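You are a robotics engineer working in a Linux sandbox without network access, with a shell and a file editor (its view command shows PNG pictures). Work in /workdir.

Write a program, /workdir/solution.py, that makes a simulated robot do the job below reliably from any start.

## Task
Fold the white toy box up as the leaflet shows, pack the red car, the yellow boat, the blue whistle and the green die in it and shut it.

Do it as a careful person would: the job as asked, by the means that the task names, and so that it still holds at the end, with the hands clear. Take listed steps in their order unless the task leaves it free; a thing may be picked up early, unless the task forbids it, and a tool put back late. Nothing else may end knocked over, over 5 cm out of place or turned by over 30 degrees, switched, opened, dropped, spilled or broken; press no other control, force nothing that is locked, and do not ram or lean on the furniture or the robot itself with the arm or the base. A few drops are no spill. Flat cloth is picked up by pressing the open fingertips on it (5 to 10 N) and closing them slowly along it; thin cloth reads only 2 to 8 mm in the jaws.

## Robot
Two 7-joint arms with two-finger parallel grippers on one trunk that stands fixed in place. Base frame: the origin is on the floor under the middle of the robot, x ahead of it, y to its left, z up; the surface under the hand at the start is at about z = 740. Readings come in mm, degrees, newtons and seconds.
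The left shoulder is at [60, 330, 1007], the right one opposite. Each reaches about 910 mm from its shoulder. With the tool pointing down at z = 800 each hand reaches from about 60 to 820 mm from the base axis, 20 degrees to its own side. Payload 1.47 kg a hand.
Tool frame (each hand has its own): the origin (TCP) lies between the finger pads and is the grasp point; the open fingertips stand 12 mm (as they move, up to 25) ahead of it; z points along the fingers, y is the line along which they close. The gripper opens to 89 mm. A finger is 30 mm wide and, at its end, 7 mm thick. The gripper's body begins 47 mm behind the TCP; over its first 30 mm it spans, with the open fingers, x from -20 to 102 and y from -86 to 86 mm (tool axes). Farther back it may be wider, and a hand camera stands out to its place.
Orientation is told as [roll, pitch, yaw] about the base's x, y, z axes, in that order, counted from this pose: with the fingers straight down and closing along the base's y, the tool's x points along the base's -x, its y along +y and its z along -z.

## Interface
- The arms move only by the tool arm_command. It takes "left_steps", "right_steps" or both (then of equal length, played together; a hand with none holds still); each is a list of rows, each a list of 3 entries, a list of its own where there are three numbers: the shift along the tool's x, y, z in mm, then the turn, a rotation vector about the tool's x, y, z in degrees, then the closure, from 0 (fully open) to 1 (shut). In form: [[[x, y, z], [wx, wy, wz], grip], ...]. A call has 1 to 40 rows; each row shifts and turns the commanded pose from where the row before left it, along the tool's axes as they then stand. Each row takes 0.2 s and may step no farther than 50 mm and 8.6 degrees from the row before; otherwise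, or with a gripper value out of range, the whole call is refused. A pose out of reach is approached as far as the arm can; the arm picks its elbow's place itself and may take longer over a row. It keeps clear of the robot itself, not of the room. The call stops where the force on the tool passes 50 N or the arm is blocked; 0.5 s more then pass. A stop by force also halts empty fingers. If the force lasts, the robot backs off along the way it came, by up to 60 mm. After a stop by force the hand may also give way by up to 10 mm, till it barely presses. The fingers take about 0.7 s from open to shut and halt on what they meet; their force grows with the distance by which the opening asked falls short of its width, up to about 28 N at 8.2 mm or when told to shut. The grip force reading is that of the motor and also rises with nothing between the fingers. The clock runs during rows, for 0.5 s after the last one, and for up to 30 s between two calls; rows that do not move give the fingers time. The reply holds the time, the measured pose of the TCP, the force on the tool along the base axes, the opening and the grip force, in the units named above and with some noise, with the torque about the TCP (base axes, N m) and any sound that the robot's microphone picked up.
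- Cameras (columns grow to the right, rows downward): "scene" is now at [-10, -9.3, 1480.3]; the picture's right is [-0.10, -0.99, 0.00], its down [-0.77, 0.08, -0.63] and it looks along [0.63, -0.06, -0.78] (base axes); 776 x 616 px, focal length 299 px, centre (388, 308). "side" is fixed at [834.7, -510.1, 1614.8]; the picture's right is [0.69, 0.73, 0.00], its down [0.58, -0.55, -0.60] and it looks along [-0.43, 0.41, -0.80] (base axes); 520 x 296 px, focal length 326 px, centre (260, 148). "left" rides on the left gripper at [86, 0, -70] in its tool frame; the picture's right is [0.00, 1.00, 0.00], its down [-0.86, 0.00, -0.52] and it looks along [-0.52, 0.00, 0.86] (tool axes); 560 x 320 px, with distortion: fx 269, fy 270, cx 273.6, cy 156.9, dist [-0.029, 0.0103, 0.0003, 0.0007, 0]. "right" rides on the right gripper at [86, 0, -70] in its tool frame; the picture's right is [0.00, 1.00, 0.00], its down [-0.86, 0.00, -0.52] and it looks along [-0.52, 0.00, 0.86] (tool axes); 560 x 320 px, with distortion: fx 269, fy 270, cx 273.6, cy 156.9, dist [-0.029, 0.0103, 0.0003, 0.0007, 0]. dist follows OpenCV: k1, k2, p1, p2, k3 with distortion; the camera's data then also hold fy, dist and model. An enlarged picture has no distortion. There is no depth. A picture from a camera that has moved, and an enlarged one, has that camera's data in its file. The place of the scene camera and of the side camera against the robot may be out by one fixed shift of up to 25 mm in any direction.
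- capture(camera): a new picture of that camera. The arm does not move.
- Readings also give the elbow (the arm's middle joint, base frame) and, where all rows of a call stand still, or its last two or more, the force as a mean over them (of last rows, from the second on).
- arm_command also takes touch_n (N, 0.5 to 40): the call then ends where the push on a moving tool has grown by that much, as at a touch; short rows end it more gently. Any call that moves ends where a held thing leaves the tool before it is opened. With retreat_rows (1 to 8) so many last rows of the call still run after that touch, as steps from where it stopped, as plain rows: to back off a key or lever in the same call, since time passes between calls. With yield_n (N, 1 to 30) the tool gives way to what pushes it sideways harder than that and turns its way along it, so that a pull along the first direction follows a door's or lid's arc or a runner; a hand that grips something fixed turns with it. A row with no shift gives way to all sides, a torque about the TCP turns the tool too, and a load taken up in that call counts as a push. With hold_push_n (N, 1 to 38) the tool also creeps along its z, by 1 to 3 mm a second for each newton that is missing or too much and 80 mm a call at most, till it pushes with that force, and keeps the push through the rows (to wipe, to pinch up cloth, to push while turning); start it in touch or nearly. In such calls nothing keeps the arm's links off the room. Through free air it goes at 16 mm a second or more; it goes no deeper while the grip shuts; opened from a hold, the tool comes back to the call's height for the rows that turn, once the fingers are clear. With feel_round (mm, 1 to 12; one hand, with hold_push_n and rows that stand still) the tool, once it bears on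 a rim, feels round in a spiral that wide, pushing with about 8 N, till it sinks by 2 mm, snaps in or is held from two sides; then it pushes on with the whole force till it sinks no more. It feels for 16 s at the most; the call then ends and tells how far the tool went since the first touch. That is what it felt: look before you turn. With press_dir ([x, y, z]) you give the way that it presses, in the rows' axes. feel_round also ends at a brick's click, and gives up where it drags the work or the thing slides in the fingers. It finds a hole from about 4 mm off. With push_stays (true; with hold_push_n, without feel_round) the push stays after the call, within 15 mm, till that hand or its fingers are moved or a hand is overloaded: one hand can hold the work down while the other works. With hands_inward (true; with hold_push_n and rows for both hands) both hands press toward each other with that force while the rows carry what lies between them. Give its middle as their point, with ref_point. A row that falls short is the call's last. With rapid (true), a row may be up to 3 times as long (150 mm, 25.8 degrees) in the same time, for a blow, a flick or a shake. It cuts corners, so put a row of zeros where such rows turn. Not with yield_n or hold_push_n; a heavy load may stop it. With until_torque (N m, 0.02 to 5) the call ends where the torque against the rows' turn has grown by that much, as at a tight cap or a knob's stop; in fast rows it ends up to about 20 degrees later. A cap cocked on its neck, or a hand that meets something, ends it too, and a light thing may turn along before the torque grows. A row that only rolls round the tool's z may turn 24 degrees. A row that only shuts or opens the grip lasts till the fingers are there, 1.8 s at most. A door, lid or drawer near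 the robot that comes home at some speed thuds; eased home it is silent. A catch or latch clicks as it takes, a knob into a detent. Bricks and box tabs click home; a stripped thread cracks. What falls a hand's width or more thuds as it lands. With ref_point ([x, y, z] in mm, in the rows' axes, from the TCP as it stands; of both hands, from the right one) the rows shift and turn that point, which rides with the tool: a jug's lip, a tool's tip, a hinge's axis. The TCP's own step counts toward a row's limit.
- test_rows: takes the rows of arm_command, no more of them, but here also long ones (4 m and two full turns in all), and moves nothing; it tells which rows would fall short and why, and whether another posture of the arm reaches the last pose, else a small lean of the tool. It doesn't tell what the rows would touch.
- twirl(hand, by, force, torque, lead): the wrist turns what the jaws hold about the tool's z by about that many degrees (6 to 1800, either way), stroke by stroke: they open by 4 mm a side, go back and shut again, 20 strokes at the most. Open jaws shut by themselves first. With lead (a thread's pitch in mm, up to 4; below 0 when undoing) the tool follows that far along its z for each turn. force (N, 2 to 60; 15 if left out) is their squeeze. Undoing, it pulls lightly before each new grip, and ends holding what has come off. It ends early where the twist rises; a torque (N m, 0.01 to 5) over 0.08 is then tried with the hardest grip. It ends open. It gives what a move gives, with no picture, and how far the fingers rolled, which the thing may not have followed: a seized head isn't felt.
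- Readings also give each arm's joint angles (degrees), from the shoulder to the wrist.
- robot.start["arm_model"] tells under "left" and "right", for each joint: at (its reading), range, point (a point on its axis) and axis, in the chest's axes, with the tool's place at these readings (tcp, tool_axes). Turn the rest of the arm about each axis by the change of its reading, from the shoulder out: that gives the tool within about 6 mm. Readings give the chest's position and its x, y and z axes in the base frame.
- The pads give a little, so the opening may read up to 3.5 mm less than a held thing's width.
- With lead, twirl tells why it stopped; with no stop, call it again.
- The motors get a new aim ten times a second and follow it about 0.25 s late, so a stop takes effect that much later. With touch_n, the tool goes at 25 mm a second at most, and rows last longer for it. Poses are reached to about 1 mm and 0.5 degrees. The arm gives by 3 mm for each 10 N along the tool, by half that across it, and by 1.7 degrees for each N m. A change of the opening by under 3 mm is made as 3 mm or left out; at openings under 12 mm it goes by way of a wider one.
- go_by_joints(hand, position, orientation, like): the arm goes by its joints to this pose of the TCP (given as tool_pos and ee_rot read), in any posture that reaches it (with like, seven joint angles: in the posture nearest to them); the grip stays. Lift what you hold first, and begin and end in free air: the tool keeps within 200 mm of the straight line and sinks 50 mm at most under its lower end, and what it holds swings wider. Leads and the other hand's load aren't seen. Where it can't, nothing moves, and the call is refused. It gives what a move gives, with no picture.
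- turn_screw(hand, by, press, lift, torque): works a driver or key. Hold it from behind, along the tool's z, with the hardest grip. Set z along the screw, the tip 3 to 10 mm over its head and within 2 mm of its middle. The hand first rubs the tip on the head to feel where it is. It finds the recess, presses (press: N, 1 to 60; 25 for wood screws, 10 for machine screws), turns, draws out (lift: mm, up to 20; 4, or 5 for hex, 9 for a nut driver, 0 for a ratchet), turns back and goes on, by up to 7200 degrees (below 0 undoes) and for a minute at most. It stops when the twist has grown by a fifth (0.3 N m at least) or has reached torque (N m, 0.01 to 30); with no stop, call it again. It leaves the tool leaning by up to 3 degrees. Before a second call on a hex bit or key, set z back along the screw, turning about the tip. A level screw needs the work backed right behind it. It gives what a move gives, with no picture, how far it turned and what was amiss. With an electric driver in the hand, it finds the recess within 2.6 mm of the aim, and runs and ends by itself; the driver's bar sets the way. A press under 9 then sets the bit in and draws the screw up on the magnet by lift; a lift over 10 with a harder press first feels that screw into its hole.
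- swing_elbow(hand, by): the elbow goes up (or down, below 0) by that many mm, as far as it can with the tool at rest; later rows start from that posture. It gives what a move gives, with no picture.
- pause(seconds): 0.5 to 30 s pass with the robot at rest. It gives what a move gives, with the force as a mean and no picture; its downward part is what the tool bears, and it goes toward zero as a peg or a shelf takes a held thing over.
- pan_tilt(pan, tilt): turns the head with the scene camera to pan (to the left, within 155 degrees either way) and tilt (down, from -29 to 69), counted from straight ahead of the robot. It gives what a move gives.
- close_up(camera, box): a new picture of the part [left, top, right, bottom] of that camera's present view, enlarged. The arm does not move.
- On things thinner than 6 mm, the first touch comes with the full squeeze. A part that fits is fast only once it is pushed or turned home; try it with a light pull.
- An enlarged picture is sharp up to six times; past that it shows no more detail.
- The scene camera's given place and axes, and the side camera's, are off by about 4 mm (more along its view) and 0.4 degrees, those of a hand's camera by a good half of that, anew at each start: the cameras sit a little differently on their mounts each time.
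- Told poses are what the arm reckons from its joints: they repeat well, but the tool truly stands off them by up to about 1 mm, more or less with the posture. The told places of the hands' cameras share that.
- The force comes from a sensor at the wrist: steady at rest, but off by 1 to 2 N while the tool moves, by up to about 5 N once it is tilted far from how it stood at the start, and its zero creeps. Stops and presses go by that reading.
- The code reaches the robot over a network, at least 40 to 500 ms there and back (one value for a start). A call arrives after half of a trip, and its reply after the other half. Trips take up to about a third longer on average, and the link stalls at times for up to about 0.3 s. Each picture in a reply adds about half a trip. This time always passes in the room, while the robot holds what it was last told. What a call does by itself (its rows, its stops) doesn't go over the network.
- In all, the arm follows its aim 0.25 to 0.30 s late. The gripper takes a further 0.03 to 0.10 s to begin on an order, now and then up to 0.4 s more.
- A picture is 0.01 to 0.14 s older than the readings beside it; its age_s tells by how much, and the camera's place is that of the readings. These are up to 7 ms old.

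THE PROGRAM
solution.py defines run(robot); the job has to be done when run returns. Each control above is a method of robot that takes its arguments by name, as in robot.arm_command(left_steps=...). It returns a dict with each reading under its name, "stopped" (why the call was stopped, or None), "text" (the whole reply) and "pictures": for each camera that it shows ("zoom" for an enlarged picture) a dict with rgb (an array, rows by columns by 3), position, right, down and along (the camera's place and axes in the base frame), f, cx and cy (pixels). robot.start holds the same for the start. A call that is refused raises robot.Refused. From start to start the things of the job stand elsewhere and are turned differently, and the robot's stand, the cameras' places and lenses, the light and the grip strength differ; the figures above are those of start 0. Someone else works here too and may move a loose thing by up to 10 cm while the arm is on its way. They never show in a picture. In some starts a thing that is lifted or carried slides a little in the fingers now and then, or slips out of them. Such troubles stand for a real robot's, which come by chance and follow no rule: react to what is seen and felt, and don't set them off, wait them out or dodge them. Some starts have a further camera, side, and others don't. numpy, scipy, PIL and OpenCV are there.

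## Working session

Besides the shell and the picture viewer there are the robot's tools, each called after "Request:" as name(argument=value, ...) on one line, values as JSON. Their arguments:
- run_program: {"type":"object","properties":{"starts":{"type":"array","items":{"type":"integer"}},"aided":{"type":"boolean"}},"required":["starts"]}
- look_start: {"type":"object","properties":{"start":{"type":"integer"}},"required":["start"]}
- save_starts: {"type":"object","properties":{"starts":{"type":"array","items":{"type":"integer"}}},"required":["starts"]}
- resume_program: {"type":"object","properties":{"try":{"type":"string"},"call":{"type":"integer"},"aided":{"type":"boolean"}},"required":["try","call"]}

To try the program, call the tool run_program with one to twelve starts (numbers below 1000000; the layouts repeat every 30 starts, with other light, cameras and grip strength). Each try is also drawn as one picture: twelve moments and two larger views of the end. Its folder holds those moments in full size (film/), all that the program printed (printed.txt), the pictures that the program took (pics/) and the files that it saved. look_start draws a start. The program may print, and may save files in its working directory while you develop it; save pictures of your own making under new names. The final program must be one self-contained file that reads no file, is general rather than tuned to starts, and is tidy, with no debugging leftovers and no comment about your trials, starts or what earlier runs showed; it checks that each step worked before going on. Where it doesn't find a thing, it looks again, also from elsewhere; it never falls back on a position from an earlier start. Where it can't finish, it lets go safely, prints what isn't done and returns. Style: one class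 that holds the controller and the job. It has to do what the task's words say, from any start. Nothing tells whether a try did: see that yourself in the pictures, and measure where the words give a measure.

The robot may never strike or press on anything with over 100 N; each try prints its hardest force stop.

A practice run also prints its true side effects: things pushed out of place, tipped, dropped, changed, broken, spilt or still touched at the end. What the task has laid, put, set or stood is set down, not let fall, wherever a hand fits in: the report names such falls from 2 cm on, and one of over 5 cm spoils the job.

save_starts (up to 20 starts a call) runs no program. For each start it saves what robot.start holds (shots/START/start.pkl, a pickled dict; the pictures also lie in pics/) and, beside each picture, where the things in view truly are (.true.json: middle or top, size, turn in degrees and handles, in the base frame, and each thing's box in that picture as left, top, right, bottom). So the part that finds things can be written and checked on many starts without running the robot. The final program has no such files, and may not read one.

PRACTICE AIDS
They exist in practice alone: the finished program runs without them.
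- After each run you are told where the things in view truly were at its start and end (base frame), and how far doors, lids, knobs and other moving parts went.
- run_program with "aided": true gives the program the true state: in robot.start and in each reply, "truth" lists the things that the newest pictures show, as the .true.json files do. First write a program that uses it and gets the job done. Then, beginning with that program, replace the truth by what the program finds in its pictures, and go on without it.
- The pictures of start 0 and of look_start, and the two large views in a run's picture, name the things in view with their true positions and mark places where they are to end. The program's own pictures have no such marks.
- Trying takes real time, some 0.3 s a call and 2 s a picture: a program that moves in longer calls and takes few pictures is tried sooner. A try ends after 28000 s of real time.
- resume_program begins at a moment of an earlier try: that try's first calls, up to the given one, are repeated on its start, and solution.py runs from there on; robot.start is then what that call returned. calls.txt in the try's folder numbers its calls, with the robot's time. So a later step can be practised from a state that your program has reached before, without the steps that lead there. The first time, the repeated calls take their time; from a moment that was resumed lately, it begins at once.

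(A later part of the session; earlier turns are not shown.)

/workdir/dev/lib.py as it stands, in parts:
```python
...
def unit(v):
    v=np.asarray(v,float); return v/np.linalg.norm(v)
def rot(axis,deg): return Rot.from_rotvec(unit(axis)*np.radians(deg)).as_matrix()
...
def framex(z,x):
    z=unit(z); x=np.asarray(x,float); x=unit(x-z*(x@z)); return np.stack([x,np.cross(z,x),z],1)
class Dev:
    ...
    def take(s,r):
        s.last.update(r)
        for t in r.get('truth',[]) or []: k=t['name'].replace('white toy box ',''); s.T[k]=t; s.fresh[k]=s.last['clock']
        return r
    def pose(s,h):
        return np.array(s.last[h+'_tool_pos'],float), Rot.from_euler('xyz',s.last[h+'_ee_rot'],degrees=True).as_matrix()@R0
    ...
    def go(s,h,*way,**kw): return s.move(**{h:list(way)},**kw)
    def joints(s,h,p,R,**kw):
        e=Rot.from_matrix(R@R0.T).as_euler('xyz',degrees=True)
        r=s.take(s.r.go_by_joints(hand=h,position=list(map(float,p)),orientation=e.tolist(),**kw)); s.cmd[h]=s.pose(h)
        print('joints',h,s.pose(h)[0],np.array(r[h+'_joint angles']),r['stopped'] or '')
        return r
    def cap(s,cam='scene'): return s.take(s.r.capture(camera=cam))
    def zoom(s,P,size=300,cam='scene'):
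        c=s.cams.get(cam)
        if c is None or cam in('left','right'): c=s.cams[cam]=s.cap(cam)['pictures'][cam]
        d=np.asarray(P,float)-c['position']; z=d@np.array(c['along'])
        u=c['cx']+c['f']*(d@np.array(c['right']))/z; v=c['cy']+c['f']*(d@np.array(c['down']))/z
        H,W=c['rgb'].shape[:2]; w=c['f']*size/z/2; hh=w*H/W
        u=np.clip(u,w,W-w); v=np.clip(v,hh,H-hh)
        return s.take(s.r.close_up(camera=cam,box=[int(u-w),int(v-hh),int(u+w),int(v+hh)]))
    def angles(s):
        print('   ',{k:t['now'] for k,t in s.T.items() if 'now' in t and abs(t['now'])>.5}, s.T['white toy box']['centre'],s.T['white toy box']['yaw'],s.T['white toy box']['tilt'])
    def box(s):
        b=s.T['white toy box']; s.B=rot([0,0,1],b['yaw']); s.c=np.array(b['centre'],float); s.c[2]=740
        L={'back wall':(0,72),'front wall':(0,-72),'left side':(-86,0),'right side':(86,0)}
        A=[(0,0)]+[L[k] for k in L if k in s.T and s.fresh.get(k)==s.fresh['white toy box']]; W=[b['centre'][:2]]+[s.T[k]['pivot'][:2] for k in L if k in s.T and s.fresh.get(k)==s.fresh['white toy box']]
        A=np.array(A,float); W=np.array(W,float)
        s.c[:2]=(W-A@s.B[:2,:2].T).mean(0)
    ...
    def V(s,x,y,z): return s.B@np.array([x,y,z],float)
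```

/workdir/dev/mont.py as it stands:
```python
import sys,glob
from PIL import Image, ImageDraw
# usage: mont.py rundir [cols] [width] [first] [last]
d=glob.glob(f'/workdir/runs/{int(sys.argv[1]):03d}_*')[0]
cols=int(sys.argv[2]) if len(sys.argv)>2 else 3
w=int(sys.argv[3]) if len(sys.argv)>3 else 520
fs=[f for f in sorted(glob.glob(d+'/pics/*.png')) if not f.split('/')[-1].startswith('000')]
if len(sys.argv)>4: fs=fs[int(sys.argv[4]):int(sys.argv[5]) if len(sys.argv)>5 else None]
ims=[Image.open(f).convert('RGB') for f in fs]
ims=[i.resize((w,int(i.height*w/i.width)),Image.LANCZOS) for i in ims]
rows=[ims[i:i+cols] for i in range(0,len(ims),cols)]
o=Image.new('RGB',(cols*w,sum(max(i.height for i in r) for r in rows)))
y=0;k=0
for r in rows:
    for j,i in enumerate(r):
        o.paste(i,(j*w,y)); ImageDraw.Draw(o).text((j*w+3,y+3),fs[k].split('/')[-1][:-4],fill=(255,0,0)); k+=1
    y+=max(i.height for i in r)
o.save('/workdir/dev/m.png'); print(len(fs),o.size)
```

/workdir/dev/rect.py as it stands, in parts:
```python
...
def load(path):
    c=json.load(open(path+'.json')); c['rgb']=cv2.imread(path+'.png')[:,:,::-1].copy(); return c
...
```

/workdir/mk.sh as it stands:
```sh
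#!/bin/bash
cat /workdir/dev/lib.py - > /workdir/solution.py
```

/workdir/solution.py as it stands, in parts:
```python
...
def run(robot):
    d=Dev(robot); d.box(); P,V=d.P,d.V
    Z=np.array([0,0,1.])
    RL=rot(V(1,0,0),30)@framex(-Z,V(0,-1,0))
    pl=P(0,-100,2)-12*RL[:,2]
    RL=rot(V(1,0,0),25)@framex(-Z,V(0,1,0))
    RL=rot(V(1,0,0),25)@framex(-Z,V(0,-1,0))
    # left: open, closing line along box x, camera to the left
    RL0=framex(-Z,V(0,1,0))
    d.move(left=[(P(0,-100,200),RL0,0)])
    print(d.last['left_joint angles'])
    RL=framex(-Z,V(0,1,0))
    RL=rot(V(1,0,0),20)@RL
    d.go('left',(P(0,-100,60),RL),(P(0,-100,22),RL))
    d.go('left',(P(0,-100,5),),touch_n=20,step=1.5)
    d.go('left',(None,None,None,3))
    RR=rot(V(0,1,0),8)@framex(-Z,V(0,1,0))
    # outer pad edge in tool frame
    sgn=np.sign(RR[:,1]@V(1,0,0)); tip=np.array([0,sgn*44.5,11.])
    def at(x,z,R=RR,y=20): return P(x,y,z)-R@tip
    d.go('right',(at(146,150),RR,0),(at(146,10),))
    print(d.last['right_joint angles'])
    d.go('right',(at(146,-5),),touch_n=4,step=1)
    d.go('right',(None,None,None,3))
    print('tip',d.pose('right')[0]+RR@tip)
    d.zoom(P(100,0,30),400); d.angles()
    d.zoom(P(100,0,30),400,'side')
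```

```bash
cd /workdir; cat > dev/kin.py <<'EOF'
class Arm:
    def __init__(s,m,chest=(0,0,1007.)):
        s.at=np.array(m['at']); s.rng=np.array(m['range']); s.pt=np.array(m['point'])+chest
        s.ax=np.array([unit(a) for a in m['axis']]); s.tcp=np.array(m['tcp'])+chest
        u,_,vt=np.linalg.svd(np.array(m['tool_axes']).T); s.R=u@vt
    def fk(s,q):
        R=np.eye(3); t=np.zeros(3); P=[]; A=[]
        M=Rot.from_rotvec(s.ax*np.radians(q-s.at)[:,None]).as_matrix()
        for i in range(7):
            P.append(R@s.pt[i]+t); A.append(R@s.ax[i])
            t=t+R@(s.pt[i]-M[i]@s.pt[i]); R=R@M[i]
        return R@s.tcp+t,R@s.R,np.array(P),np.array(A)
    def ik(s,p,R,q0,pull=None,n=60):
        q=np.array(q0,float)
        for it in range(n):
            c,C,P,A=s.fk(q)
            e=np.r_[p-c,200*Rot.from_matrix(R@C.T).as_rotvec()]
            J=np.vstack([np.cross(A,c-P).T,200*A.T])
            Ji=J.T@np.linalg.inv(J@J.T+100*np.eye(6))
            dq=Ji@e
            if pull is not None and it<n-8:
                dq+=(np.eye(7)-np.linalg.pinv(J)@J)@np.radians(pull-q)*.3
            elif np.abs(e).max()<.05: break
            dq*=min(1,.3/max(np.abs(dq).max(),1e-9))
            q=np.clip(q+np.degrees(dq),s.rng[:,0]+2,s.rng[:,1]-2)
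        return q,np.abs(e).max()
EOF
cat dev/kin.py >> dev/lib.py
python3 - <<'EOF'
import sys; sys.path.insert(0,'/workdir/dev')
from lib import *
import pickle
for s in range(20):
    st=pickle.load(open(f'/workdir/shots/{s}/start.pkl','rb'))
    print(s,st['left_tool_pos'],st['left_joint angles'],st['right_tool_pos'],st['right_joint angles'],st['chest position'],st['head pan, tilt'])
st=pickle.load(open(f'/workdir/shots/1/start.pkl','rb'))
for h,q in (('left',[28.3, 11.8, -11.6, 106.9, 2.5, 61.7, -75.2]),('right',[165.7, -87.5, -69.5, 104.6, -90.3, 109.8, -175.5]),('left',[0]*7),('right',[0]*7)):
    a=Arm(st['arm_model'][h]); print(h,a.fk(np.array(q)))
EOF
```

```text
0 [425.8, 180.8, 1019.8] [38.9, -16.5, -14.9, 124.5, -4.3, 71.6, -154.0] [435.2, -228.8, 1044.8] [95.1, -44.2, -57.3, 119.4, -35.9, 88.7, -132.0] [-0.0, 0.2, 1006.8] [-5.8, 51.1]
1 [474.2, 289.0, 1017.4] [25.7, -12.5, -18.2, 121.1, -4.2, 70.9, -170.8] [441.5, -213.0, 1072.8] [98.9, -41.1, -57.7, 113.2, -33.8, 91.6, -132.1] [-0.0, 0.1, 1007.1] [4.7, 51.2]
2 [444.2, 131.4, 983.8] [40.1, -7.9, -12.1, 122.6, -1.8, 65.0, -151.1] [399.9, -233.3, 1054.5] [76.3, -38.3, -44.2, 124.8, -25.8, 85.3, -138.7] [-0.1, -0.1, 1007.1] [-0.9, 50.7]
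3 [411.1, 212.5, 1074.8] [26.1, -21.2, -6.2, 120.2, -2.3, 80.9, -159.3] [445.0, -124.8, 1021.2] [46.8, -8.5, -17.6, 116.7, -2.6, 71.3, -149.8] [0.0, 0.2, 1007.1] [1.2, 50.2]
4 [469.9, 254.6, 1022.8] [86.1, -31.2, -61.8, 118.9, -27.8, 78.5, -145.9] [595.3, -203.4, 983.6] [-27.9, 21.0, 49.1, 95.0, -16.6, 71.6, -155.4] [-0.0, -0.1, 1006.9] [8.9, 54.1]
5 [410.2, 214.3, 1071.7] [25.9, -21.5, -6.2, 120.9, -2.3, 80.5, -159.5] [452.0, -665.7, 1040.7] [-12.7, 8.3, -30.2, 96.1, 4.2, 76.8, 136.4] [0.0, -0.1, 1007.1] [-2.7, 46.9]
6 [483.4, 227.9, 997.0] [31.9, -8.0, -17.4, 120.3, -2.6, 67.3, -164.3] [343.7, -612.4, 1081.3] [-54.0, -15.3, 7.8, 113.9, 2.1, 81.3, 133.2] [0.1, -0.0, 1007.1] [2.8, 53.5]
7 [417.5, 199.9, 1047.7] [38.3, -20.1, -15.5, 123.0, -5.4, 76.4, -155.0] [432.1, -167.0, 1056.2] [84.7, -24.7, -50.1, 116.5, -19.0, 80.3, -139.3] [0.0, -0.1, 1007.0] [-6.5, 52.1]
8 [412.4, 322.5, 1043.3] [45.0, -31.1, -34.3, 127.6, -17.3, 79.5, -161.8] [452.5, -96.6, 1006.1] [30.5, -3.8, 0.2, 114.7, 0.0, 69.0, -149.3] [0.0, 0.0, 1007.0] [9.8, 49.9]
9 [467.5, 258.2, 1012.6] [32.6, -13.1, -20.7, 122.3, -4.9, 70.1, -165.9] [438.2, -148.3, 1069.8] [86.4, -20.3, -51.1, 111.9, -15.8, 81.4, -140.4] [-0.0, -0.1, 1006.9] [2.5, 52.6]
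10 [477.2, 330.4, 1044.8] [68.0, -25.2, -56.5, 116.1, -21.2, 79.2, -161.7] [388.7, -45.7, 1053.0] [36.8, -8.8, 3.8, 112.3, 0.6, 76.4, -139.5] [-0.0, 0.0, 1006.9] [2.4, 52.1]
11 [385.7, 256.1, 1079.9] [34.4, -29.5, -16.2, 124.7, -7.9, 83.9, -158.8] [447.3, -118.6, 1016.3] [37.0, -7.0, -8.0, 116.4, -1.0, 70.5, -150.5] [0.1, -0.2, 1007.0] [14.4, 40.8]
12 [414.7, 205.8, 1080.7] [53.6, -23.0, -27.5, 117.9, -10.5, 82.8, -150.7] [432.3, -165.9, 1075.5] [84.7, -23.9, -49.3, 113.1, -18.1, 83.3, -139.9] [0.1, -0.1, 1007.1] [-2.0, 50.2]
13 [424.4, 183.2, 1064.2] [38.8, -17.5, -14.4, 118.2, -4.4, 78.7, -154.2] [407.5, -218.8, 1081.4] [79.5, -35.3, -44.6, 118.7, -24.0, 88.1, -138.6] [0.1, -0.1, 1006.9] [2.2, 56.2]
14 [405.1, 223.7, 1081.8] [52.2, -26.3, -27.3, 120.1, -11.7, 83.8, -151.2] [441.1, -139.4, 993.8] [70.0, -12.2, -40.3, 122.3, -8.5, 67.4, -146.3] [0.0, 0.1, 1006.8] [9.6, 45.3]
15 [407.2, 219.6, 1054.2] [83.1, -38.7, -48.0, 122.9, -27.8, 85.8, -135.5] [452.7, -96.3, 1043.1] [30.5, -4.3, 0.2, 109.2, 0.0, 75.2, -149.2] [0.0, 0.1, 1007.0] [7.8, 50.4]
16 [469.2, 255.4, 1020.7] [22.3, -12.2, -10.9, 120.7, -2.4, 71.3, -167.6] [495.8, -93.3, 1014.7] [12.9, 3.7, 16.2, 104.9, -1.1, 71.5, -150.6] [0.0, 0.0, 1007.0] [2.7, 52.8]
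17 [474.9, 246.9, 1007.2] [48.6, -12.6, -34.4, 121.3, -7.5, 69.3, -162.5] [593.2, -288.7, 1006.7] [-57.9, 38.4, 84.4, 94.1, -38.5, 83.3, -149.7] [-0.0, -0.1, 1007.0] [-3.4, 60.3]
18 [421.5, 191.2, 1017.7] [36.0, -18.0, -13.2, 126.3, -4.3, 71.3, -155.2] [429.0, -174.0, 1078.7] [83.7, -25.5, -48.4, 113.6, -18.9, 84.3, -139.8] [-0.1, 0.1, 1006.8] [0.5, 49.8]
19 [457.8, 275.2, 1003.5] [62.6, -22.5, -47.8, 125.3, -17.5, 71.0, -157.1] [378.1, -101.9, 1076.0] [49.1, -17.3, -11.3, 116.4, -3.4, 80.6, -141.2] [0.1, 0.1, 1007.1] [6.4, 51.9]
left (array([559.4, 172.6, 941.3]), array([[-0., -1., -0.],
       [-1.,  0.,  0.],
       [-0.,  0., -1.]]), array([[  60. ,  330. , 1007. ],
       [  60. ,  330. , 1007. ],
       [ 112.7,  301.6, 1293.8],
       [ 162.1,  287. , 1283.3],
       [ 486.6,  192.3, 1188.3],
       [ 486.6,  192.3, 1188.3],
       [ 559.6,  172. , 1091.1]]), array([[ 0. ,  0. , -1. ],
       [ 0.5,  0.9,  0. ],
       [-0.2,  0.1, -1. ],
       [ 0.3,  1. ,  0. ],
       [-0.8,  0.2,  0.5],
       [ 0.3,  1. ,  0. ],
       [ 0. , -0. ,  1. ]]))
right (array([454.3,  41.7, 915.2]), array([[-0.1, -1. ,  0.1],
       [-1. ,  0.1, -0. ],
       [-0. , -0.1, -1. ]]), array([[  60. , -330. , 1007. ],
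       [  60. , -330. , 1007. ],
       [ 343.6, -402.3, 1019.8],
       [ 355. , -354.5, 1038.1],
       [ 420.1,  -31.8, 1160.4],
       [ 420.1,  -31.8, 1160.4],
       [ 434.1,   43.2, 1063.7]]), array([[ 0. ,  0. ,  1. ],
       [-0.2, -1. ,  0. ],
       [ 1. , -0.2,  0. ],
       [-0.1, -0.3,  0.9],
       [-0. ,  0.9,  0.3],
       [-1. ,  0. , -0.1],
       [ 0.1, -0. , -1. ]]))
left (array([ -40.9,  330. , 1889.4]), array([[-1.,  0.,  0.],
       [-0., -1., -0.],
       [ 0., -0.,  1.]]), array([[  60. ,  330. , 1007. ],
       [  60. ,  330. , 1007. ],
       [  60. ,  330. , 1300. ],
       [ 112.5,  329.9, 1300. ],
       [  35. ,  330. , 1642.6],
       [  35. ,  330. , 1642.6],
       [ -41. ,  330. , 1739.6]]), array([[ 0.,  0., -1.],
       [ 0.,  1.,  0.],
       [ 0.,  0., -1.],
       [-0.,  1.,  0.],
       [ 0.,  0., -1.],
       [ 0.,  1.,  0.],
       [-0.,  0., -1.]]))
right (array([ -41. , -330. , 1889.3]), array([[-1., -0.,  0.],
       [ 0., -1.,  0.],
       [ 0.,  0.,  1.]]), array([[  60. , -330. , 1007. ],
       [  60. , -330. , 1007. ],
       [  60. , -330. , 1300. ],
       [ 112.5, -330. , 1300. ],
       [  35. , -330. , 1642.5],
       [  35. , -330. , 1642.5],
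       [ -41. , -330. , 1739.5]]), array([[ 0.,  0.,  1.],
       [ 0.,  1.,  0.],
       [-0.,  0.,  1.],
       [ 0.,  1., -0.],
       [ 0.,  0.,  1.],
       [ 0.,  1., -0.],
       [ 0.,  0.,  1.]]))
```

```bash
cd /workdir; python3 - <<'EOF'
s=open('dev/lib.py').read()
s=s.replace("    def cap(s,","""    def posture(s,h,p,R):
        import pickle
        if not hasattr(s,'arm'):
            s.arm={k:Arm(MODEL[k]) for k in MODEL}
        a=s.arm[h]; best=None
        for j7 in (-120,0,120):
          for j5 in (-60,0,60):
            q0=np.array([25,15,0,100,j5,60,j7],float)
            pull=np.array([25,15,0,100,0,60,0.])
            q,e=a.ik(p,R,q0,pull)
            c=e*100+np.sum((np.abs(q-a.rng.mean(1))/(np.diff(a.rng)[:,0]/2))**4)+abs(q[2])/90
            if best is None or c<best[0]: best=(c,q,e)
        return best[1]
    def fly(s,h,p,R):
        q=s.posture(h,p,R); print('like',q)
        return s.joints(h,p,R,like=q.tolist())
    def cap(s,""")
import pickle
m=pickle.load(open('shots/1/start.pkl','rb'))['arm_model']
s+='MODEL='+repr(m)+'\nZ=np.array([0,0,1.])\n'
open('dev/lib.py','w').write(s)
EOF
./mk.sh <<'EOF'
def run(robot):
    d=Dev(robot); d.box(); P,V=d.P,d.V
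    RL=rot(V(1,0,0),20)@framex(-Z,V(0,-1,0))
    d.fly('left',P(0,-100,150),RL)
    d.go('left',(P(0,-100,22),RL,.1))
    d.go('left',(P(0,-100,5),),touch_n=3,step=1.5)
    d.go('left',(None,None,None,15),hold_push_n=20,push_stays=True,press_dir=(RL.T@-Z).tolist())
    RR=rot(V(0,1,0),8)@framex(-Z,V(0,1,0))
    # outer pad edge in tool frame
    sgn=np.sign(RR[:,1]@V(1,0,0)); tip=np.array([0,sgn*44.5,11.])
    def at(x,z,R=RR,y=20): return P(x,y,z)-R@tip
    d.fly('right',at(146,150),RR)
    d.go('right',(at(146,8),))
    d.go('right',(at(146,-5),),touch_n=3,step=1)
    d.go('right',(None,None,None,3))
    print('tip',d.pose('right')[0]+RR@tip)
    d.zoom(P(100,0,30),400); d.angles()
    d.zoom(P(100,0,30),400,'side')
EOF
```

```text
(no output)
```

Request:
run_program(starts=[1], aided=true)

```text
start 1: the program ran to its end; ended at 27 s after 10 calls; force stops 0; side effects: order box front is still touched; picture: runs/008_start1/film.png
truly, at the start (base frame, mm): white toy box middle [557.0, 73.0, 741.0], turned 179.0 degrees; red car middle [514.0, 417.0, 749.0], turned -73.0 degrees; white toy box inside top [557.0, 72.0, 742.0], turned 179.0 degrees; yellow boat middle [820.0, -345.0, 750.0], turned -41.0 degrees; blue whistle middle [647.0, -408.0, 748.0], turned -94.0 degrees; green die middle [678.0, 366.0, 750.0], turned 95.0 degrees; white toy box inner wall middle [561.0, 227.0, 741.0], turned to -0.0 degrees (shut 90.0, open 0.0); white toy box right front ear middle [448.0, 174.0, 741.0], turned to -0.0 degrees (shut 90.0, open 0.0); white toy box wall top middle [560.0, 199.0, 741.0], turned to -0.0 degrees (shut 90.0, open 0.0); white toy box front wall middle [559.0, 171.0, 741.0], turned to -0.0 degrees (shut 90.0, open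 0.0); white toy box right lid wing middle [450.0, -121.0, 741.0], turned to 0.0 degrees (shut 90.0, open 0.0); white toy box lid flap middle [550.0, -210.0, 741.0], turned to 0.0 degrees (shut 90.0, open 0.0); white toy box right side middle [445.0, 75.0, 741.0], turned to -0.0 degrees (shut 90.0, open 0.0); white toy box left front ear middle [671.0, 169.0, 741.0], turned to -0.0 degrees (shut 90.0, open 0.0); white toy box lid middle [552.0, -120.0, 741.0], turned to 0.0 degrees (shut 90.0, open 0.0); white toy box right back ear middle [443.0, -22.0, 741.0], turned to 0.0 degrees (shut 90.0, open 0.0)
truly, at the end (base frame, mm): white toy box middle [558.0, 73.0, 741.0], turned 179.0 degrees; red car middle [514.0, 417.0, 749.0], turned -73.0 degrees; white toy box inside top [557.0, 71.0, 742.0], turned 179.0 degrees; yellow boat middle [820.0, -345.0, 750.0], turned -41.0 degrees; blue whistle middle [647.0, -408.0, 748.0], turned -94.0 degrees; green die middle [678.0, 366.0, 750.0], turned 95.0 degrees; white toy box front wall middle [560.0, 171.0, 741.0], turned to -0.1 degrees (shut 90.0, open 0.0); white toy box right side middle [445.0, 75.0, 741.0], turned to 0.0 degrees (shut 90.0, open 0.0); white toy box wall top middle [561.0, 199.0, 741.0], turned to 0.8 degrees (shut 90.0, open 0.0); white toy box inner wall middle [561.0, 227.0, 741.0], turned to 0.0 degrees (shut 90.0, open 0.0); white toy box right back ear middle [443.0, -22.0, 741.0], turned to -0.0 degrees (shut 90.0, open 0.0); white toy box left front ear middle [672.0, 169.0, 741.0], turned to 0.0 degrees (shut 90.0, open 0.0); white toy box right front ear middle [448.0, 174.0, 741.0], turned to 0.0 degrees (shut 90.0, open 0.0); white toy box back wall middle [555.0, -26.0, 741.0],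 turned to -0.0 degrees (shut 90.0, open 0.0); white toy box left side middle [670.0, 70.0, 741.0], turned to -0.0 degrees (shut 90.0, open 0.0); white toy box right lid wing middle [450.0, -121.0, 741.0], turned to 0.0 degrees (shut 90.0, open 0.0)
truly, parts that move: white toy box inner wall turns from 90 (shut) to 0 (open) degrees: -0 at the start, -0 to -0 on the way, 0 at the end; white toy box right front ear turns from 90 (shut) to 0 (open) degrees: -0 at the start, -0 to -0 on the way, 0 at the end; white toy box wall top turns from 90 (shut) to 0 (open) degrees: -0 at the start, -0 to 0.8 on the way, 0.8 at the end; white toy box front wall turns from 90 (shut) to 0 (open) degrees: -0 at the start, -0.1 to -0 on the way, -0.1 at the end; white toy box right lid wing turns from 90 (shut) to 0 (open) degrees: 0 at the start, 0 to 0 on the way, 0 at the end; white toy box lid flap turns from 90 (shut) to 0 (open) degrees: 0 at the start, 0 to 0 on the way, 0 at the end; white toy box right side turns from 90 (shut) to 0 (open) degrees: -0 at the start, -0 to -0 on the way, 0 at the end; white toy box left front ear turns from 90 (shut) to 0 (open) degrees: -0 at the start, -0 to -0 on the way, 0 at the end
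like [ 21.5  13.4 -11.6 115.7  29.1  51.6  80.9]
joints left [558.6 173.3 889.6] [ 23.5  13.5 -13.8 115.8  30.   51.8  80.1] 
t=7.7 l p[559.8 173.7 762.6] err[0.8 0.5 0.6] F[0.2 0.6 0.5] w80.1  
t=9.3 l p[559.6 173.2 761. ] err[ 0.6  0.  16. ] F[0.1 0.7 0.6] w80.1 stopped in row 4 (left hand): the force on the tool changed by as much as was asked; the commanded pose now lies on the row's line, as far along as the tool got 
t=13.3 l p[561.  172.7 759.3] err[ 1.4 -0.5 -1.7] F[-5.   1.  19.6] w82.8  
like [ 53.7  15.   -8.  110.   -5.   49.8 140.1]
joints right [453.   55.1 907.6] [ 55.1  15.   -9.4 110.   -4.8  49.8 140. ] 
t=21.6 r p[453.   55.2 765.1] err[-0.4  0.2  0. ] F[0.1 0.  0.4] w88.7  
t=24.2 r p[452.9  54.7 758.3] err[-0.5 -0.3  6.2] F[0.6 0.2 0. ] w88.7 stopped in row 9 (right hand): the force on the tool changed by as much as was asked; the commanded pose now lies on the row's line, as far along as the tool got 
t=25.8 r p[453.   54.7 758.4] err[0.1 0.  0.1] F[0.6 0.  0. ] w88.7  
tip [410.5  55.4 741.3]
    {'wall top': 0.8} [558.0, 73.0, 741.0] 179.0 0
```

```bash
cd /workdir; ./mk.sh <<'EOF'
def run(robot):
    d=Dev(robot); d.grip['left']=.1; d.cap(); d.box(); P,V=d.P,d.V
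    def RR(t): return rot(V(0,1,0),t)@framex(-Z,V(0,1,0))
    sgn=np.sign(RR(0)[:,1]@V(1,0,0)); tip=np.array([0,sgn*44.5,11.])
    def at(x,z,t,y=20): return (P(x,y,z)-RR(t)@tip,RR(t))
    t0=3
    d.go('right',at(143,4,t0),at(143,1,t0)+(None,4),at(135,1,t0)+(None,5))
    print('tip',d.pose('right')[0]+d.pose('right')[1]@tip)
    d.zoom(P(140,20,0),150)
    for a in (5,10,15,20,30,45,55):
        ar=np.radians(a)
        d.go('right',at(86+49*np.cos(ar),1+49*np.sin(ar)-max(0,a-20)*.3,t0+min(a,20))+(None,4))
        d.angles()
    d.zoom(P(100,0,0),300)
    for x in (93,85,78,70):
        d.go('right',at(x,30,0)+(None,5)); d.angles()
        d.zoom(P(100,0,0),300)
        d.go('right',at(130,30,10)+(None,5)); d.angles()
        d.take(robot.pause(seconds=5)); d.angles()
EOF
```

```text
(no output)
```

Request:
resume_program(try="008_start1", call=6, aided=true)

```text
start 1: the program ran to its end; ended at 81 s after 28 calls; force stops 0; side effects: order box front is still touched; picture: runs/009_start1/film.png
truly, at the start (base frame, mm): white toy box middle [557.0, 73.0, 741.0], turned 179.0 degrees; red car middle [514.0, 417.0, 749.0], turned -73.0 degrees; white toy box inside top [557.0, 72.0, 742.0], turned 179.0 degrees; yellow boat middle [820.0, -345.0, 750.0], turned -41.0 degrees; blue whistle middle [647.0, -408.0, 748.0], turned -94.0 degrees; green die middle [678.0, 366.0, 750.0], turned 95.0 degrees; white toy box inner wall middle [561.0, 227.0, 741.0], turned to -0.0 degrees (shut 90.0, open 0.0); white toy box right front ear middle [448.0, 174.0, 741.0], turned to -0.0 degrees (shut 90.0, open 0.0); white toy box wall top middle [560.0, 199.0, 741.0], turned to -0.0 degrees (shut 90.0, open 0.0); white toy box front wall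 middle [559.0, 171.0, 741.0], turned to -0.0 degrees (shut 90.0, open 0.0); white toy box right lid wing middle [450.0, -121.0, 741.0], turned to 0.0 degrees (shut 90.0, open 0.0); white toy box lid flap middle [550.0, -210.0, 741.0], turned to 0.0 degrees (shut 90.0, open 0.0); white toy box right side middle [445.0, 75.0, 741.0], turned to -0.0 degrees (shut 90.0, open 0.0); white toy box left front ear middle [671.0, 169.0, 741.0], turned to -0.0 degrees (shut 90.0, open 0.0); white toy box lid middle [552.0, -120.0, 741.0], turned to 0.0 degrees (shut 90.0, open 0.0); white toy box right back ear middle [443.0, -22.0, 741.0], turned to 0.0 degrees (shut 90.0, open 0.0)
truly, at the end (base frame, mm): white toy box middle [564.0, 73.0, 741.0], turned 180.0 degrees; red car middle [514.0, 417.0, 749.0], turned -73.0 degrees; white toy box inside top [564.0, 72.0, 742.0], turned 180.0 degrees; yellow boat middle [820.0, -345.0, 750.0], turned -41.0 degrees; blue whistle middle [647.0, -408.0, 748.0], turned -94.0 degrees; green die middle [678.0, 366.0, 750.0], turned 95.0 degrees; white toy box front wall middle [564.0, 172.0, 741.0], turned to 0.0 degrees (shut 90.0, open 0.0); white toy box wall top middle [564.0, 200.0, 741.0], turned to 0.9 degrees (shut 90.0, open 0.0); white toy box right side middle [452.0, 74.0, 741.0], turned to 0.7 degrees (shut 90.0, open 0.0); white toy box inner wall middle [564.0, 228.0, 741.0], turned to 0.0 degrees (shut 90.0, open 0.0); white toy box right back ear middle [452.0, -24.0, 742.0], turned to -0.0 degrees (shut 90.0, open 0.0); white toy box right front ear middle [452.0, 173.0, 742.0], turned to 1.1 degrees (shut 90.0, open 0.0); white toy box left front ear middle [676.0, 172.0, 741.0], turned to 1.0 degrees (shut 90.0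, open 0.0); white toy box back wall middle [564.0, -25.0, 741.0], turned to -0.4 degrees (shut 90.0, open 0.0); white toy box left side middle [676.0, 73.0, 741.0], turned to 0.0 degrees (shut 90.0, open 0.0); white toy box right lid wing middle [461.0, -122.0, 741.0], turned to 0.0 degrees (shut 90.0, open 0.0)
truly, parts that move: white toy box inner wall turns from 90 (shut) to 0 (open) degrees: -0 at the start, -0 to -0 on the way, 0 at the end; white toy box right front ear turns from 90 (shut) to 0 (open) degrees: -0 at the start, -0 to 2.3 on the way, 1.1 at the end; white toy box wall top turns from 90 (shut) to 0 (open) degrees: -0 at the start, -0 to 0.9 on the way, 0.9 at the end; white toy box front wall turns from 90 (shut) to 0 (open) degrees: -0 at the start, -0.1 to 3 on the way, 0 at the end; white toy box right lid wing turns from 90 (shut) to 0 (open) degrees: 0 at the start, 0 to 0 on the way, 0 at the end; white toy box lid flap turns from 90 (shut) to 0 (open) degrees: 0 at the start, 0 to 0 on the way, 0 at the end; white toy box right side turns from 90 (shut) to 0 (open) degrees: -0 at the start, -0 to 15.6 on the way, 0.7 at the end; white toy box left front ear turns from 90 (shut) to 0 (open) degrees: -0 at the start, -0 to 2.9 on the way, 1 at the end
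 15.6, 'left front ear': 2.9, 'right front ear': 2.3, 'back wall': -2.1} [562.0, 73.0, 745.0] 180.0 3
t=36.3 r p[472.4  54.3 795.2] err[-0.5 -0.2 -0.5] F[ 0.7 -0.2  0.2] w88.7  
    {'wall top': 0.8, 'right side': 0.6, 'left front ear': 1.1, 'right front ear': 1.1} [564.0, 73.0, 741.0] 180.0 0
t=38.2 r p[479.1  53.9 797.2] err[-0.3 -0.5 -1. ] F[ 1.2 -0.6  0.3] w88.7  
    {'wall top': 0.8, 'right side': 0.6, 'left front ear': 1.1, 'right front ear': 1.1} [564.0, 73.0, 741.0] 180.0 0
t=40.9 r p[507.6  53.9 780. ] err[-0.8  0.1 -1. ] F[ 0.5 -0.4 -0.3] w88.7  
    {'wall top': 0.8, 'right side': 0.6, 'left front ear': 1.1, 'right front ear': 1.1} [564.0, 73.0, 741.0] 180.0 0
t=44.1 r p[469.2  55.1 787.5] err[ 0.4  0.6 -1.1] F[ 0.7 -0.3 -0.2] w88.7  
    {'wall top': 0.8, 'right side': 0.7, 'left front ear': 1.0, 'right front ear': 1.1} [564.0, 73.0, 741.0] 180.0 0
    {'wall top': 0.8, 'right side': 0.7, 'left front ear': 1.0, 'right front ear': 1.1} [564.0, 73.0, 741.0] 180.0 0
t=51.9 r p[516.4  53.4 780. ] err[ 0.  -0.3 -1. ] F[ 0.2 -0.5 -0.1] w88.7  
    {'wall top': 0.8, 'right side': 0.7, 'left front ear': 1.0, 'right front ear': 1.1} [564.0, 73.0, 741.0] 180.0 0
t=54.2 r p[468.6  55.1 787.8] err[-0.2  0.6 -0.8] F[ 0.2 -0.4 -0.4] w88.7  
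    {'wall top': 0.8, 'right side': 0.7, 'left front ear': 1.0, 'right front ear': 1.1} [564.0, 73.0, 741.0] 180.0 0
    {'wall top': 0.8, 'right side': 0.7, 'left front ear': 1.0, 'right front ear': 1.1} [564.0, 73.0, 741.0] 180.0 0
t=62.0 r p[523.6  53.4 779.6] err[ 0.2 -0.2 -1.4] F[ 0.  -1.1  0.1] w88.7  
    {'wall top': 0.8, 'right side': 0.7, 'left front ear': 1.0, 'right front ear': 1.1} [564.0, 73.0, 741.0] 180.0 0
t=64.6 r p[468.9  54.  787.9] err[ 0.1 -0.5 -0.7] F[ 0.4 -0.2  0. ] w88.7  
    {'wall top': 0.8, 'right side': 0.7, 'left front ear': 1.0, 'right front ear': 1.1} [564.0, 73.0, 741.0] 180.0 0
    {'wall top': 0.9, 'right side': 0.7, 'left front ear': 1.0, 'right front ear': 1.1} [564.0, 73.0, 741.0] 180.0 0
t=72.4 r p[531.3  54.1 779.6] err[-0.1  0.7 -1.4] F[ 0.2  0.8 -0.4] w88.7  
    {'wall top': 0.9, 'right side': 0.7, 'left front ear': 1.0, 'right front ear': 1.1} [564.0, 73.0, 741.0] 180.0 0
t=75.1 r p[468.9  54.4 787.3] err[ 0.1 -0.1 -1.3] F[ 0.3 -0.6 -0.1] w88.7  
    {'wall top': 0.9, 'right side': 0.7, 'left front ear': 1.0, 'right front ear': 1.1} [564.0, 73.0, 741.0] 180.0 0
    {'wall top': 0.9, 'right side': 0.7, 'left front ear': 1.0, 'right front ear': 1.1} [564.0, 73.0, 741.0] 180.0 0
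```

```bash
cd /workdir; head -22 runs/009_start1/printed.txt; python3 dev/mont.py 9 3 640 1 4
```

```text
t=25.1 r p[463.1  54.6 754.3] err[-2.6  0.  -0. ] F[-3.2 -0.7  0.7] w88.7  
tip [419.2  55.3 741.1]
t=27.9 r p[463.   54.4 761.2] err[-1.6 -0.2 -1.2] F[-3.2 -0.9 -0.7] w88.7  
    {'wall top': 0.8, 'right side': 3.0} [559.0, 73.0, 741.0] 179.0 0
t=29.5 r p[462.2  54.6 769.8] err[-1.3 -0.  -0.4] F[-1.5 -0.3 -0.7] w88.7  
    {'front wall': 1.0, 'wall top': 0.8, 'right side': 6.6, 'left front ear': 1.0, 'right front ear': 0.8, 'back wall': -1.5} [559.0, 73.0, 742.0] 179.0 1
t=31.2 r p[461.2  54.6 777.3] err[-1.3 -0.1 -0.6] F[-2.2 -0.3 -1.1] w88.7  
    {'front wall': 1.9, 'wall top': 0.8, 'right side': 9.4, 'left front ear': 1.9, 'right front ear': 1.5, 'back wall': -1.9} [560.0, 73.0, 743.0] 179.0 2
t=32.9 r p[460.4  54.6 785.1] err[-1.1 -0.1 -0.2] F[-2.2 -1.1 -1.1] w88.7  
    {'front wall': 2.8, 'wall top': 0.8, 'right side': 12.0, 'left front ear': 2.8, 'right front ear': 2.3, 'back wall': -2.0} [561.0, 73.0, 745.0] 179.0 3
t=34.6 r p[462.9  54.2 788.6] err[-2.2 -0.4 -1.4] F[-4.3 -1.7 -0.6] w88.7  
    {'front wall': 3.0, 'wall top': 0.8, 'right side': 15.6, 'left front ear': 2.9, 'right front ear': 2.3, 'back wall': -2.1} [562.0, 73.0, 745.0] 180.0 3
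t=36.3 r p[472.4  54.3 795.2] err[-0.5 -0.2 -0.5] F[ 0.7 -0.2  0.2] w88.7  
    {'wall top': 0.8, 'right side': 0.6, 'left front ear': 1.1, 'right front ear': 1.1} [564.0, 73.0, 741.0] 180.0 0
t=38.2 r p[479.1  53.9 797.2] err[-0.3 -0.5 -1. ] F[ 1.2 -0.6  0.3] w88.7  
    {'wall top': 0.8, 'right side': 0.6, 'left front ear': 1.1, 'right front ear': 1.1} [564.0, 73.0, 741.0] 180.0 0
t=40.9 r p[507.6  53.9 780. ] err[-0.8  0.1 -1. ] F[ 0.5 -0.4 -0.3] w88.7  
    {'wall top': 0.8, 'right side': 0.6, 'left front ear': 1.1, 'right front ear': 1.1} [564.0, 73.0, 741.0] 180.0 0
t=44.1 r p[469.2  55.1 787.5] err[ 0.4  0.6 -1.1] F[ 0.7 -0.3 -0.2] w88.7  
    {'wall top': 0.8, 'right side': 0.7, 'left front ear': 1.0, 'right front ear': 1.1} [564.0, 73.0, 741.0] 180.0 0
    {'wall top': 0.8, 'right side': 0.7, 'left front ear': 1.0, 'right front ear': 1.1} [564.0, 73.0, 741.0] 180.0 0
t=51.9 r p[516.4  53.4 780. ] err[ 0.  -0.3 -1. ] F[ 0.2 -0.5 -0.1] w88.7  
3 (1920, 508)
```

View /workdir/dev/m.png

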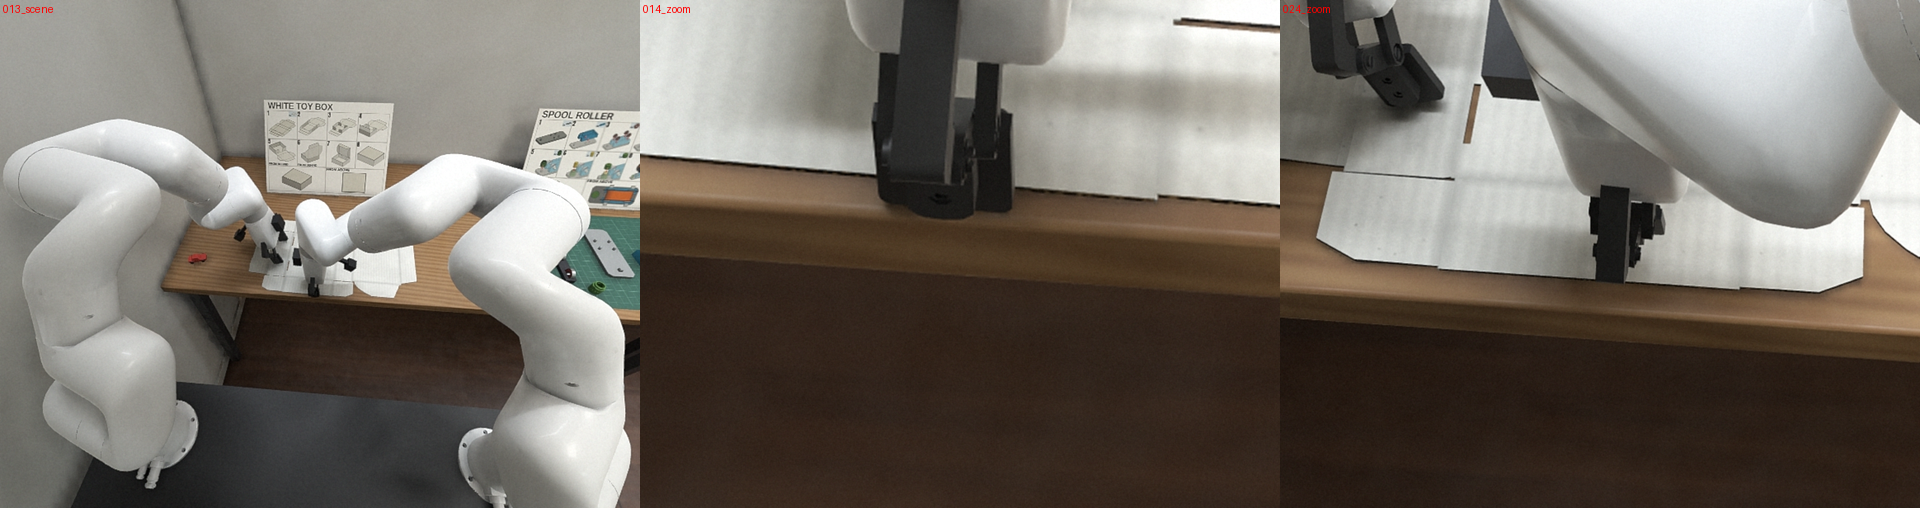

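```bash
cd /workdir; ./mk.sh <<'EOF'
def run(robot):
    d=Dev(robot); d.box(); P,V=d.P,d.V
    RL=rot(V(1,0,0),20)@framex(-Z,V(0,-1,0))
    d.fly('left',P(20,-50,150),RL)
    d.go('left',(P(20,-50,23),RL,.1))
    d.go('left',(None,None,None,15),hold_push_n=25,push_stays=True,press_dir=(RL.T@-Z).tolist())
    def RR(t): return rot(V(0,1,0),t)@framex(-Z,V(0,1,0))
    sgn=np.sign(RR(0)[:,1]@V(1,0,0)); tip=np.array([0,sgn*44.5,11.])
    def at(x,z,t,y=45): return (P(x,y,z)-RR(t)@tip,RR(t))
    d.fly('right',*at(146,150,3))
    d.cap(); d.box()
    t0=3
    d.go('right',at(143,4,t0),at(143,1,t0)+(None,4),at(135,1,t0)+(None,5))
    print('tip',d.pose('right')[0]+d.pose('right')[1]@tip)
    for a in ((135,5,5),(134.5,9,15),(133,11,35),(128,12,45),(120,12,45),(112,14,45),(105,20,30),(100,25,15)):
        d.go('right',at(*a)+(None,4))
        d.angles()
    d.zoom(P(100,0,0),300)
    for x in (100,93,86,78,70):
        d.go('right',at(x,30,0)+(None,5)); d.angles()
        d.go('right',at(130,20,10)+(None,5)); d.angles()
        d.take(robot.pause(seconds=5)); d.angles()
    d.zoom(P(100,0,0),300)
EOF
```

```text
(no output)
```

Request:
run_program(starts=[1], aided=true)

```text
start 1: the program ran to its end; ended at 89 s after 31 calls; force stops 0; side effects: order box is still touched; picture: runs/010_start1/film.png
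truly, at the start (base frame, mm): white toy box middle [557.0, 73.0, 741.0], turned 179.0 degrees; red car middle [514.0, 417.0, 749.0], turned -73.0 degrees; white toy box inside top [557.0, 72.0, 742.0], turned 179.0 degrees; yellow boat middle [820.0, -345.0, 750.0], turned -41.0 degrees; blue whistle middle [647.0, -408.0, 748.0], turned -94.0 degrees; green die middle [678.0, 366.0, 750.0], turned 95.0 degrees; white toy box inner wall middle [561.0, 227.0, 741.0], turned to -0.0 degrees (shut 90.0, open 0.0); white toy box right front ear middle [448.0, 174.0, 741.0], turned to -0.0 degrees (shut 90.0, open 0.0); white toy box wall top middle [560.0, 199.0, 741.0], turned to -0.0 degrees (shut 90.0, open 0.0); white toy box front wall middle [559.0, 171.0, 741.0], turned to -0.0 degrees (shut 90.0, open 0.0); white toy box right lid wing middle [450.0, -121.0, 741.0], turned to 0.0 degrees (shut 90.0, open 0.0); white toy box lid flap middle [550.0, -210.0, 741.0], turned to 0.0 degrees (shut 90.0, open 0.0); white toy box right side middle [445.0, 75.0, 741.0], turned to -0.0 degrees (shut 90.0, open 0.0); white toy box left front ear middle [671.0, 169.0, 741.0], turned to -0.0 degrees (shut 90.0, open 0.0); white toy box lid middle [552.0, -120.0, 741.0], turned to 0.0 degrees (shut 90.0, open 0.0); white toy box right back ear middle [443.0, -22.0, 741.0], turned to 0.0 degrees (shut 90.0, open 0.0)
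truly, at the end (base frame, mm): white toy box middle [562.0, 72.0, 741.0], turned 179.0 degrees; red car middle [514.0, 417.0, 749.0], turned -73.0 degrees; white toy box inside top [562.0, 71.0, 742.0], turned 179.0 degrees; yellow boat middle [820.0, -345.0, 750.0], turned -41.0 degrees; blue whistle middle [647.0, -408.0, 748.0], turned -94.0 degrees; green die middle [678.0, 366.0, 750.0], turned 95.0 degrees; white toy box front wall middle [564.0, 171.0, 741.0], turned to 0.0 degrees (shut 90.0, open 0.0); white toy box right side middle [450.0, 74.0, 741.0], turned to 0.2 degrees (shut 90.0, open 0.0); white toy box right back ear middle [448.0, -23.0, 741.0], turned to 0.0 degrees (shut 90.0, open 0.0); white toy box wall top middle [564.0, 199.0, 741.0], turned to -0.0 degrees (shut 90.0, open 0.0); white toy box right front ear middle [452.0, 173.0, 741.0], turned to 0.0 degrees (shut 90.0, open 0.0); white toy box inner wall middle [565.0, 227.0, 741.0], turned to -0.0 degrees (shut 90.0, open 0.0); white toy box back wall middle [560.0, -26.0, 741.0], turned to 0.0 degrees (shut 90.0, open 0.0); white toy box left front ear middle [675.0, 169.0, 741.0], turned to 0.0 degrees (shut 90.0, open 0.0); white toy box left side middle [674.0, 70.0, 741.0], turned to 0.0 degrees (shut 90.0, open 0.0); white toy box right lid wing middle [456.0, -122.0, 741.0], turned to 0.0 degrees (shut 90.0, open 0.0)
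truly, parts that move: white toy box inner wall turns from 90 (shut) to 0 (open) degrees: -0 at the start, -0 to -0 on the way, -0 at the end; white toy box right front ear turns from 90 (shut) to 0 (open) degrees: -0 at the start, -0 to -0 on the way, 0 at the end; white toy box wall top turns from 90 (shut) to 0 (open) degrees: -0 at the start, -0 to -0 on the way, -0 at the end; white toy box front wall turns from 90 (shut) to 0 (open) degrees: -0 at the start, -0 to 0.1 on the way, 0 at the end; white toy box right lid wing turns from 90 (shut) to 0 (open) degrees: 0 at the start, 0 to 0 on the way, 0 at the end; white toy box lid flap turns from 90 (shut) to 0 (open) degrees: 0 at the start, 0 to 0 on the way, 0 at the end; white toy box right side turns from 90 (shut) to 0 (open) degrees: -0 at the start, -0 to 3.9 on the way, 0.2 at the end; white toy box left front ear turns from 90 (shut) to 0 (open) degrees: -0 at the start, -0 to -0 on the way, 0 at the end
.9 l p[540.1 122.9 758.7] err[ 2.  -0.6 -4.3] F[-6.8  2.6 24.7] w84.0  
like [ 49.5  14.3  -6.8 110.4  -0.5  53.2 134.2]
joints right [454.   29.7 903.8] [ 51.   14.5  -8.5 110.3  -0.1  53.4 133.9] 
t=22.5 r p[463.8  30.7 754.3] err[-2.1  1.1 -0. ] F[-3.8 -1.1  0.4] w88.7  
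tip [419.9  31.3 741.2]
t=24.2 r p[464.1  30.2 759.1] err[-1.3  0.6 -0.7] F[-2.5  0.  -0.3] w88.7  
    {'right side': 3.9} [559.0, 73.0, 741.0] 179.0 0
t=26.7 r p[462.9  30.  769.7] err[ 0.2  0.3 -1.4] F[ 1.  -0.6  0.2] w88.7  
    {} [560.0, 73.0, 741.0] 179.0 0
t=29.2 r p[455.1  30.3 784.6] err[ 0.9  0.5 -0.9] F[ 1.2 -1.   0.2] w88.7  
    {} [560.0, 73.0, 741.0] 179.0 0
t=31.7 r p[453.2  30.7 790. ] err[ 0.5  0.9 -1.2] F[ 2.2 -1.3  0.6] w88.7  
    {} [560.0, 73.0, 741.0] 179.0 0
t=34.1 r p[461.   29.8 791.4] err[0.3 0.1 0.2] F[ 1.6 -1.2  0.5] w88.7  
    {} [560.0, 73.0, 741.0] 179.0 0
t=35.9 r p[469.2  29.6 793. ] err[ 0.5  0.1 -0.2] F[ 1.5 -1.1  0.6] w88.7  
    {} [560.0, 73.0, 741.0] 179.0 0
t=37.5 r p[485.8  30.1 791.6] err[ 0.7  0.8 -0.2] F[ 1.  -0.7  0. ] w88.7  
    {} [560.0, 73.0, 741.0] 179.0 0
t=39.3 r p[498.   29.6 786.5] err[ 0.8  0.5 -0.6] F[ 0.9 -0.8  0. ] w88.7  
    {} [561.0, 73.0, 741.0] 179.0 0
t=42.1 r p[502.8  29.5 781. ] err[1.3 0.5 0. ] F[ 0.2 -0.1  0. ] w88.7  
    {} [561.0, 73.0, 741.0] 179.0 0
t=43.9 r p[469.7  29.6 778.4] err[ 0.8  0.1 -0.2] F[ 0.6 -0.5 -0.2] w88.7  
    {} [561.0, 73.0, 741.0] 179.0 0
    {} [561.0, 73.0, 741.0] 179.0 0
t=51.7 r p[508.9  29.6 780.3] err[ 0.4  0.7 -0.7] F[ 0.4  0.  -0.2] w88.7  
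    {} [561.0, 73.0, 741.0] 179.0 0
t=53.6 r p[469.2  29.8 778.4] err[ 0.3  0.3 -0.2] F[ 0.7 -0.4  0.1] w88.7  
    {} [561.0, 73.0, 741.0] 179.0 0
    {} [561.0, 73.0, 741.0] 179.0 0
t=61.3 r p[515.3  29.6 780.8] err[-0.2  0.9 -0.2] F[ 0.1  0.  -0.3] w88.7  
    {} [561.0, 73.0, 741.0] 179.0 0
t=63.2 r p[469.7  29.9 778.2] err[ 0.8  0.4 -0.4] F[ 0.6 -0.4 -0.1] w88.7  
    {} [561.0, 73.0, 741.0] 179.0 0
    {} [561.0, 73.0, 741.0] 179.0 0
t=71.2 r p[524.   28.3 780.6] err[ 0.5 -0.3 -0.4] F[ 0.2 -0.6 -0.4] w88.7  
    {} [561.0, 72.0, 741.0] 179.0 0
t=73.1 r p[469.6  29.8 778.5] err[ 0.7  0.3 -0.1] F[0.2 0.  0.4] w88.7  
    {} [561.0, 72.0, 741.0] 179.0 0
    {} [562.0, 72.0, 741.0] 179.0 0
t=81.0 r p[531.7  29.8 781.3] err[0.2 1.3 0.3] F[ 0.2 -0.2  0. ] w88.7  
    {} [562.0, 72.0, 741.0] 179.0 0
t=82.8 r p[470.   29.2 778.4] err[ 1.1 -0.3 -0.2] F[ 1.  -0.6 -0.3] w88.7  
    {} [562.0, 72.0, 741.0] 179.0 0
    {} [562.0, 72.0, 741.0] 179.0 0
```

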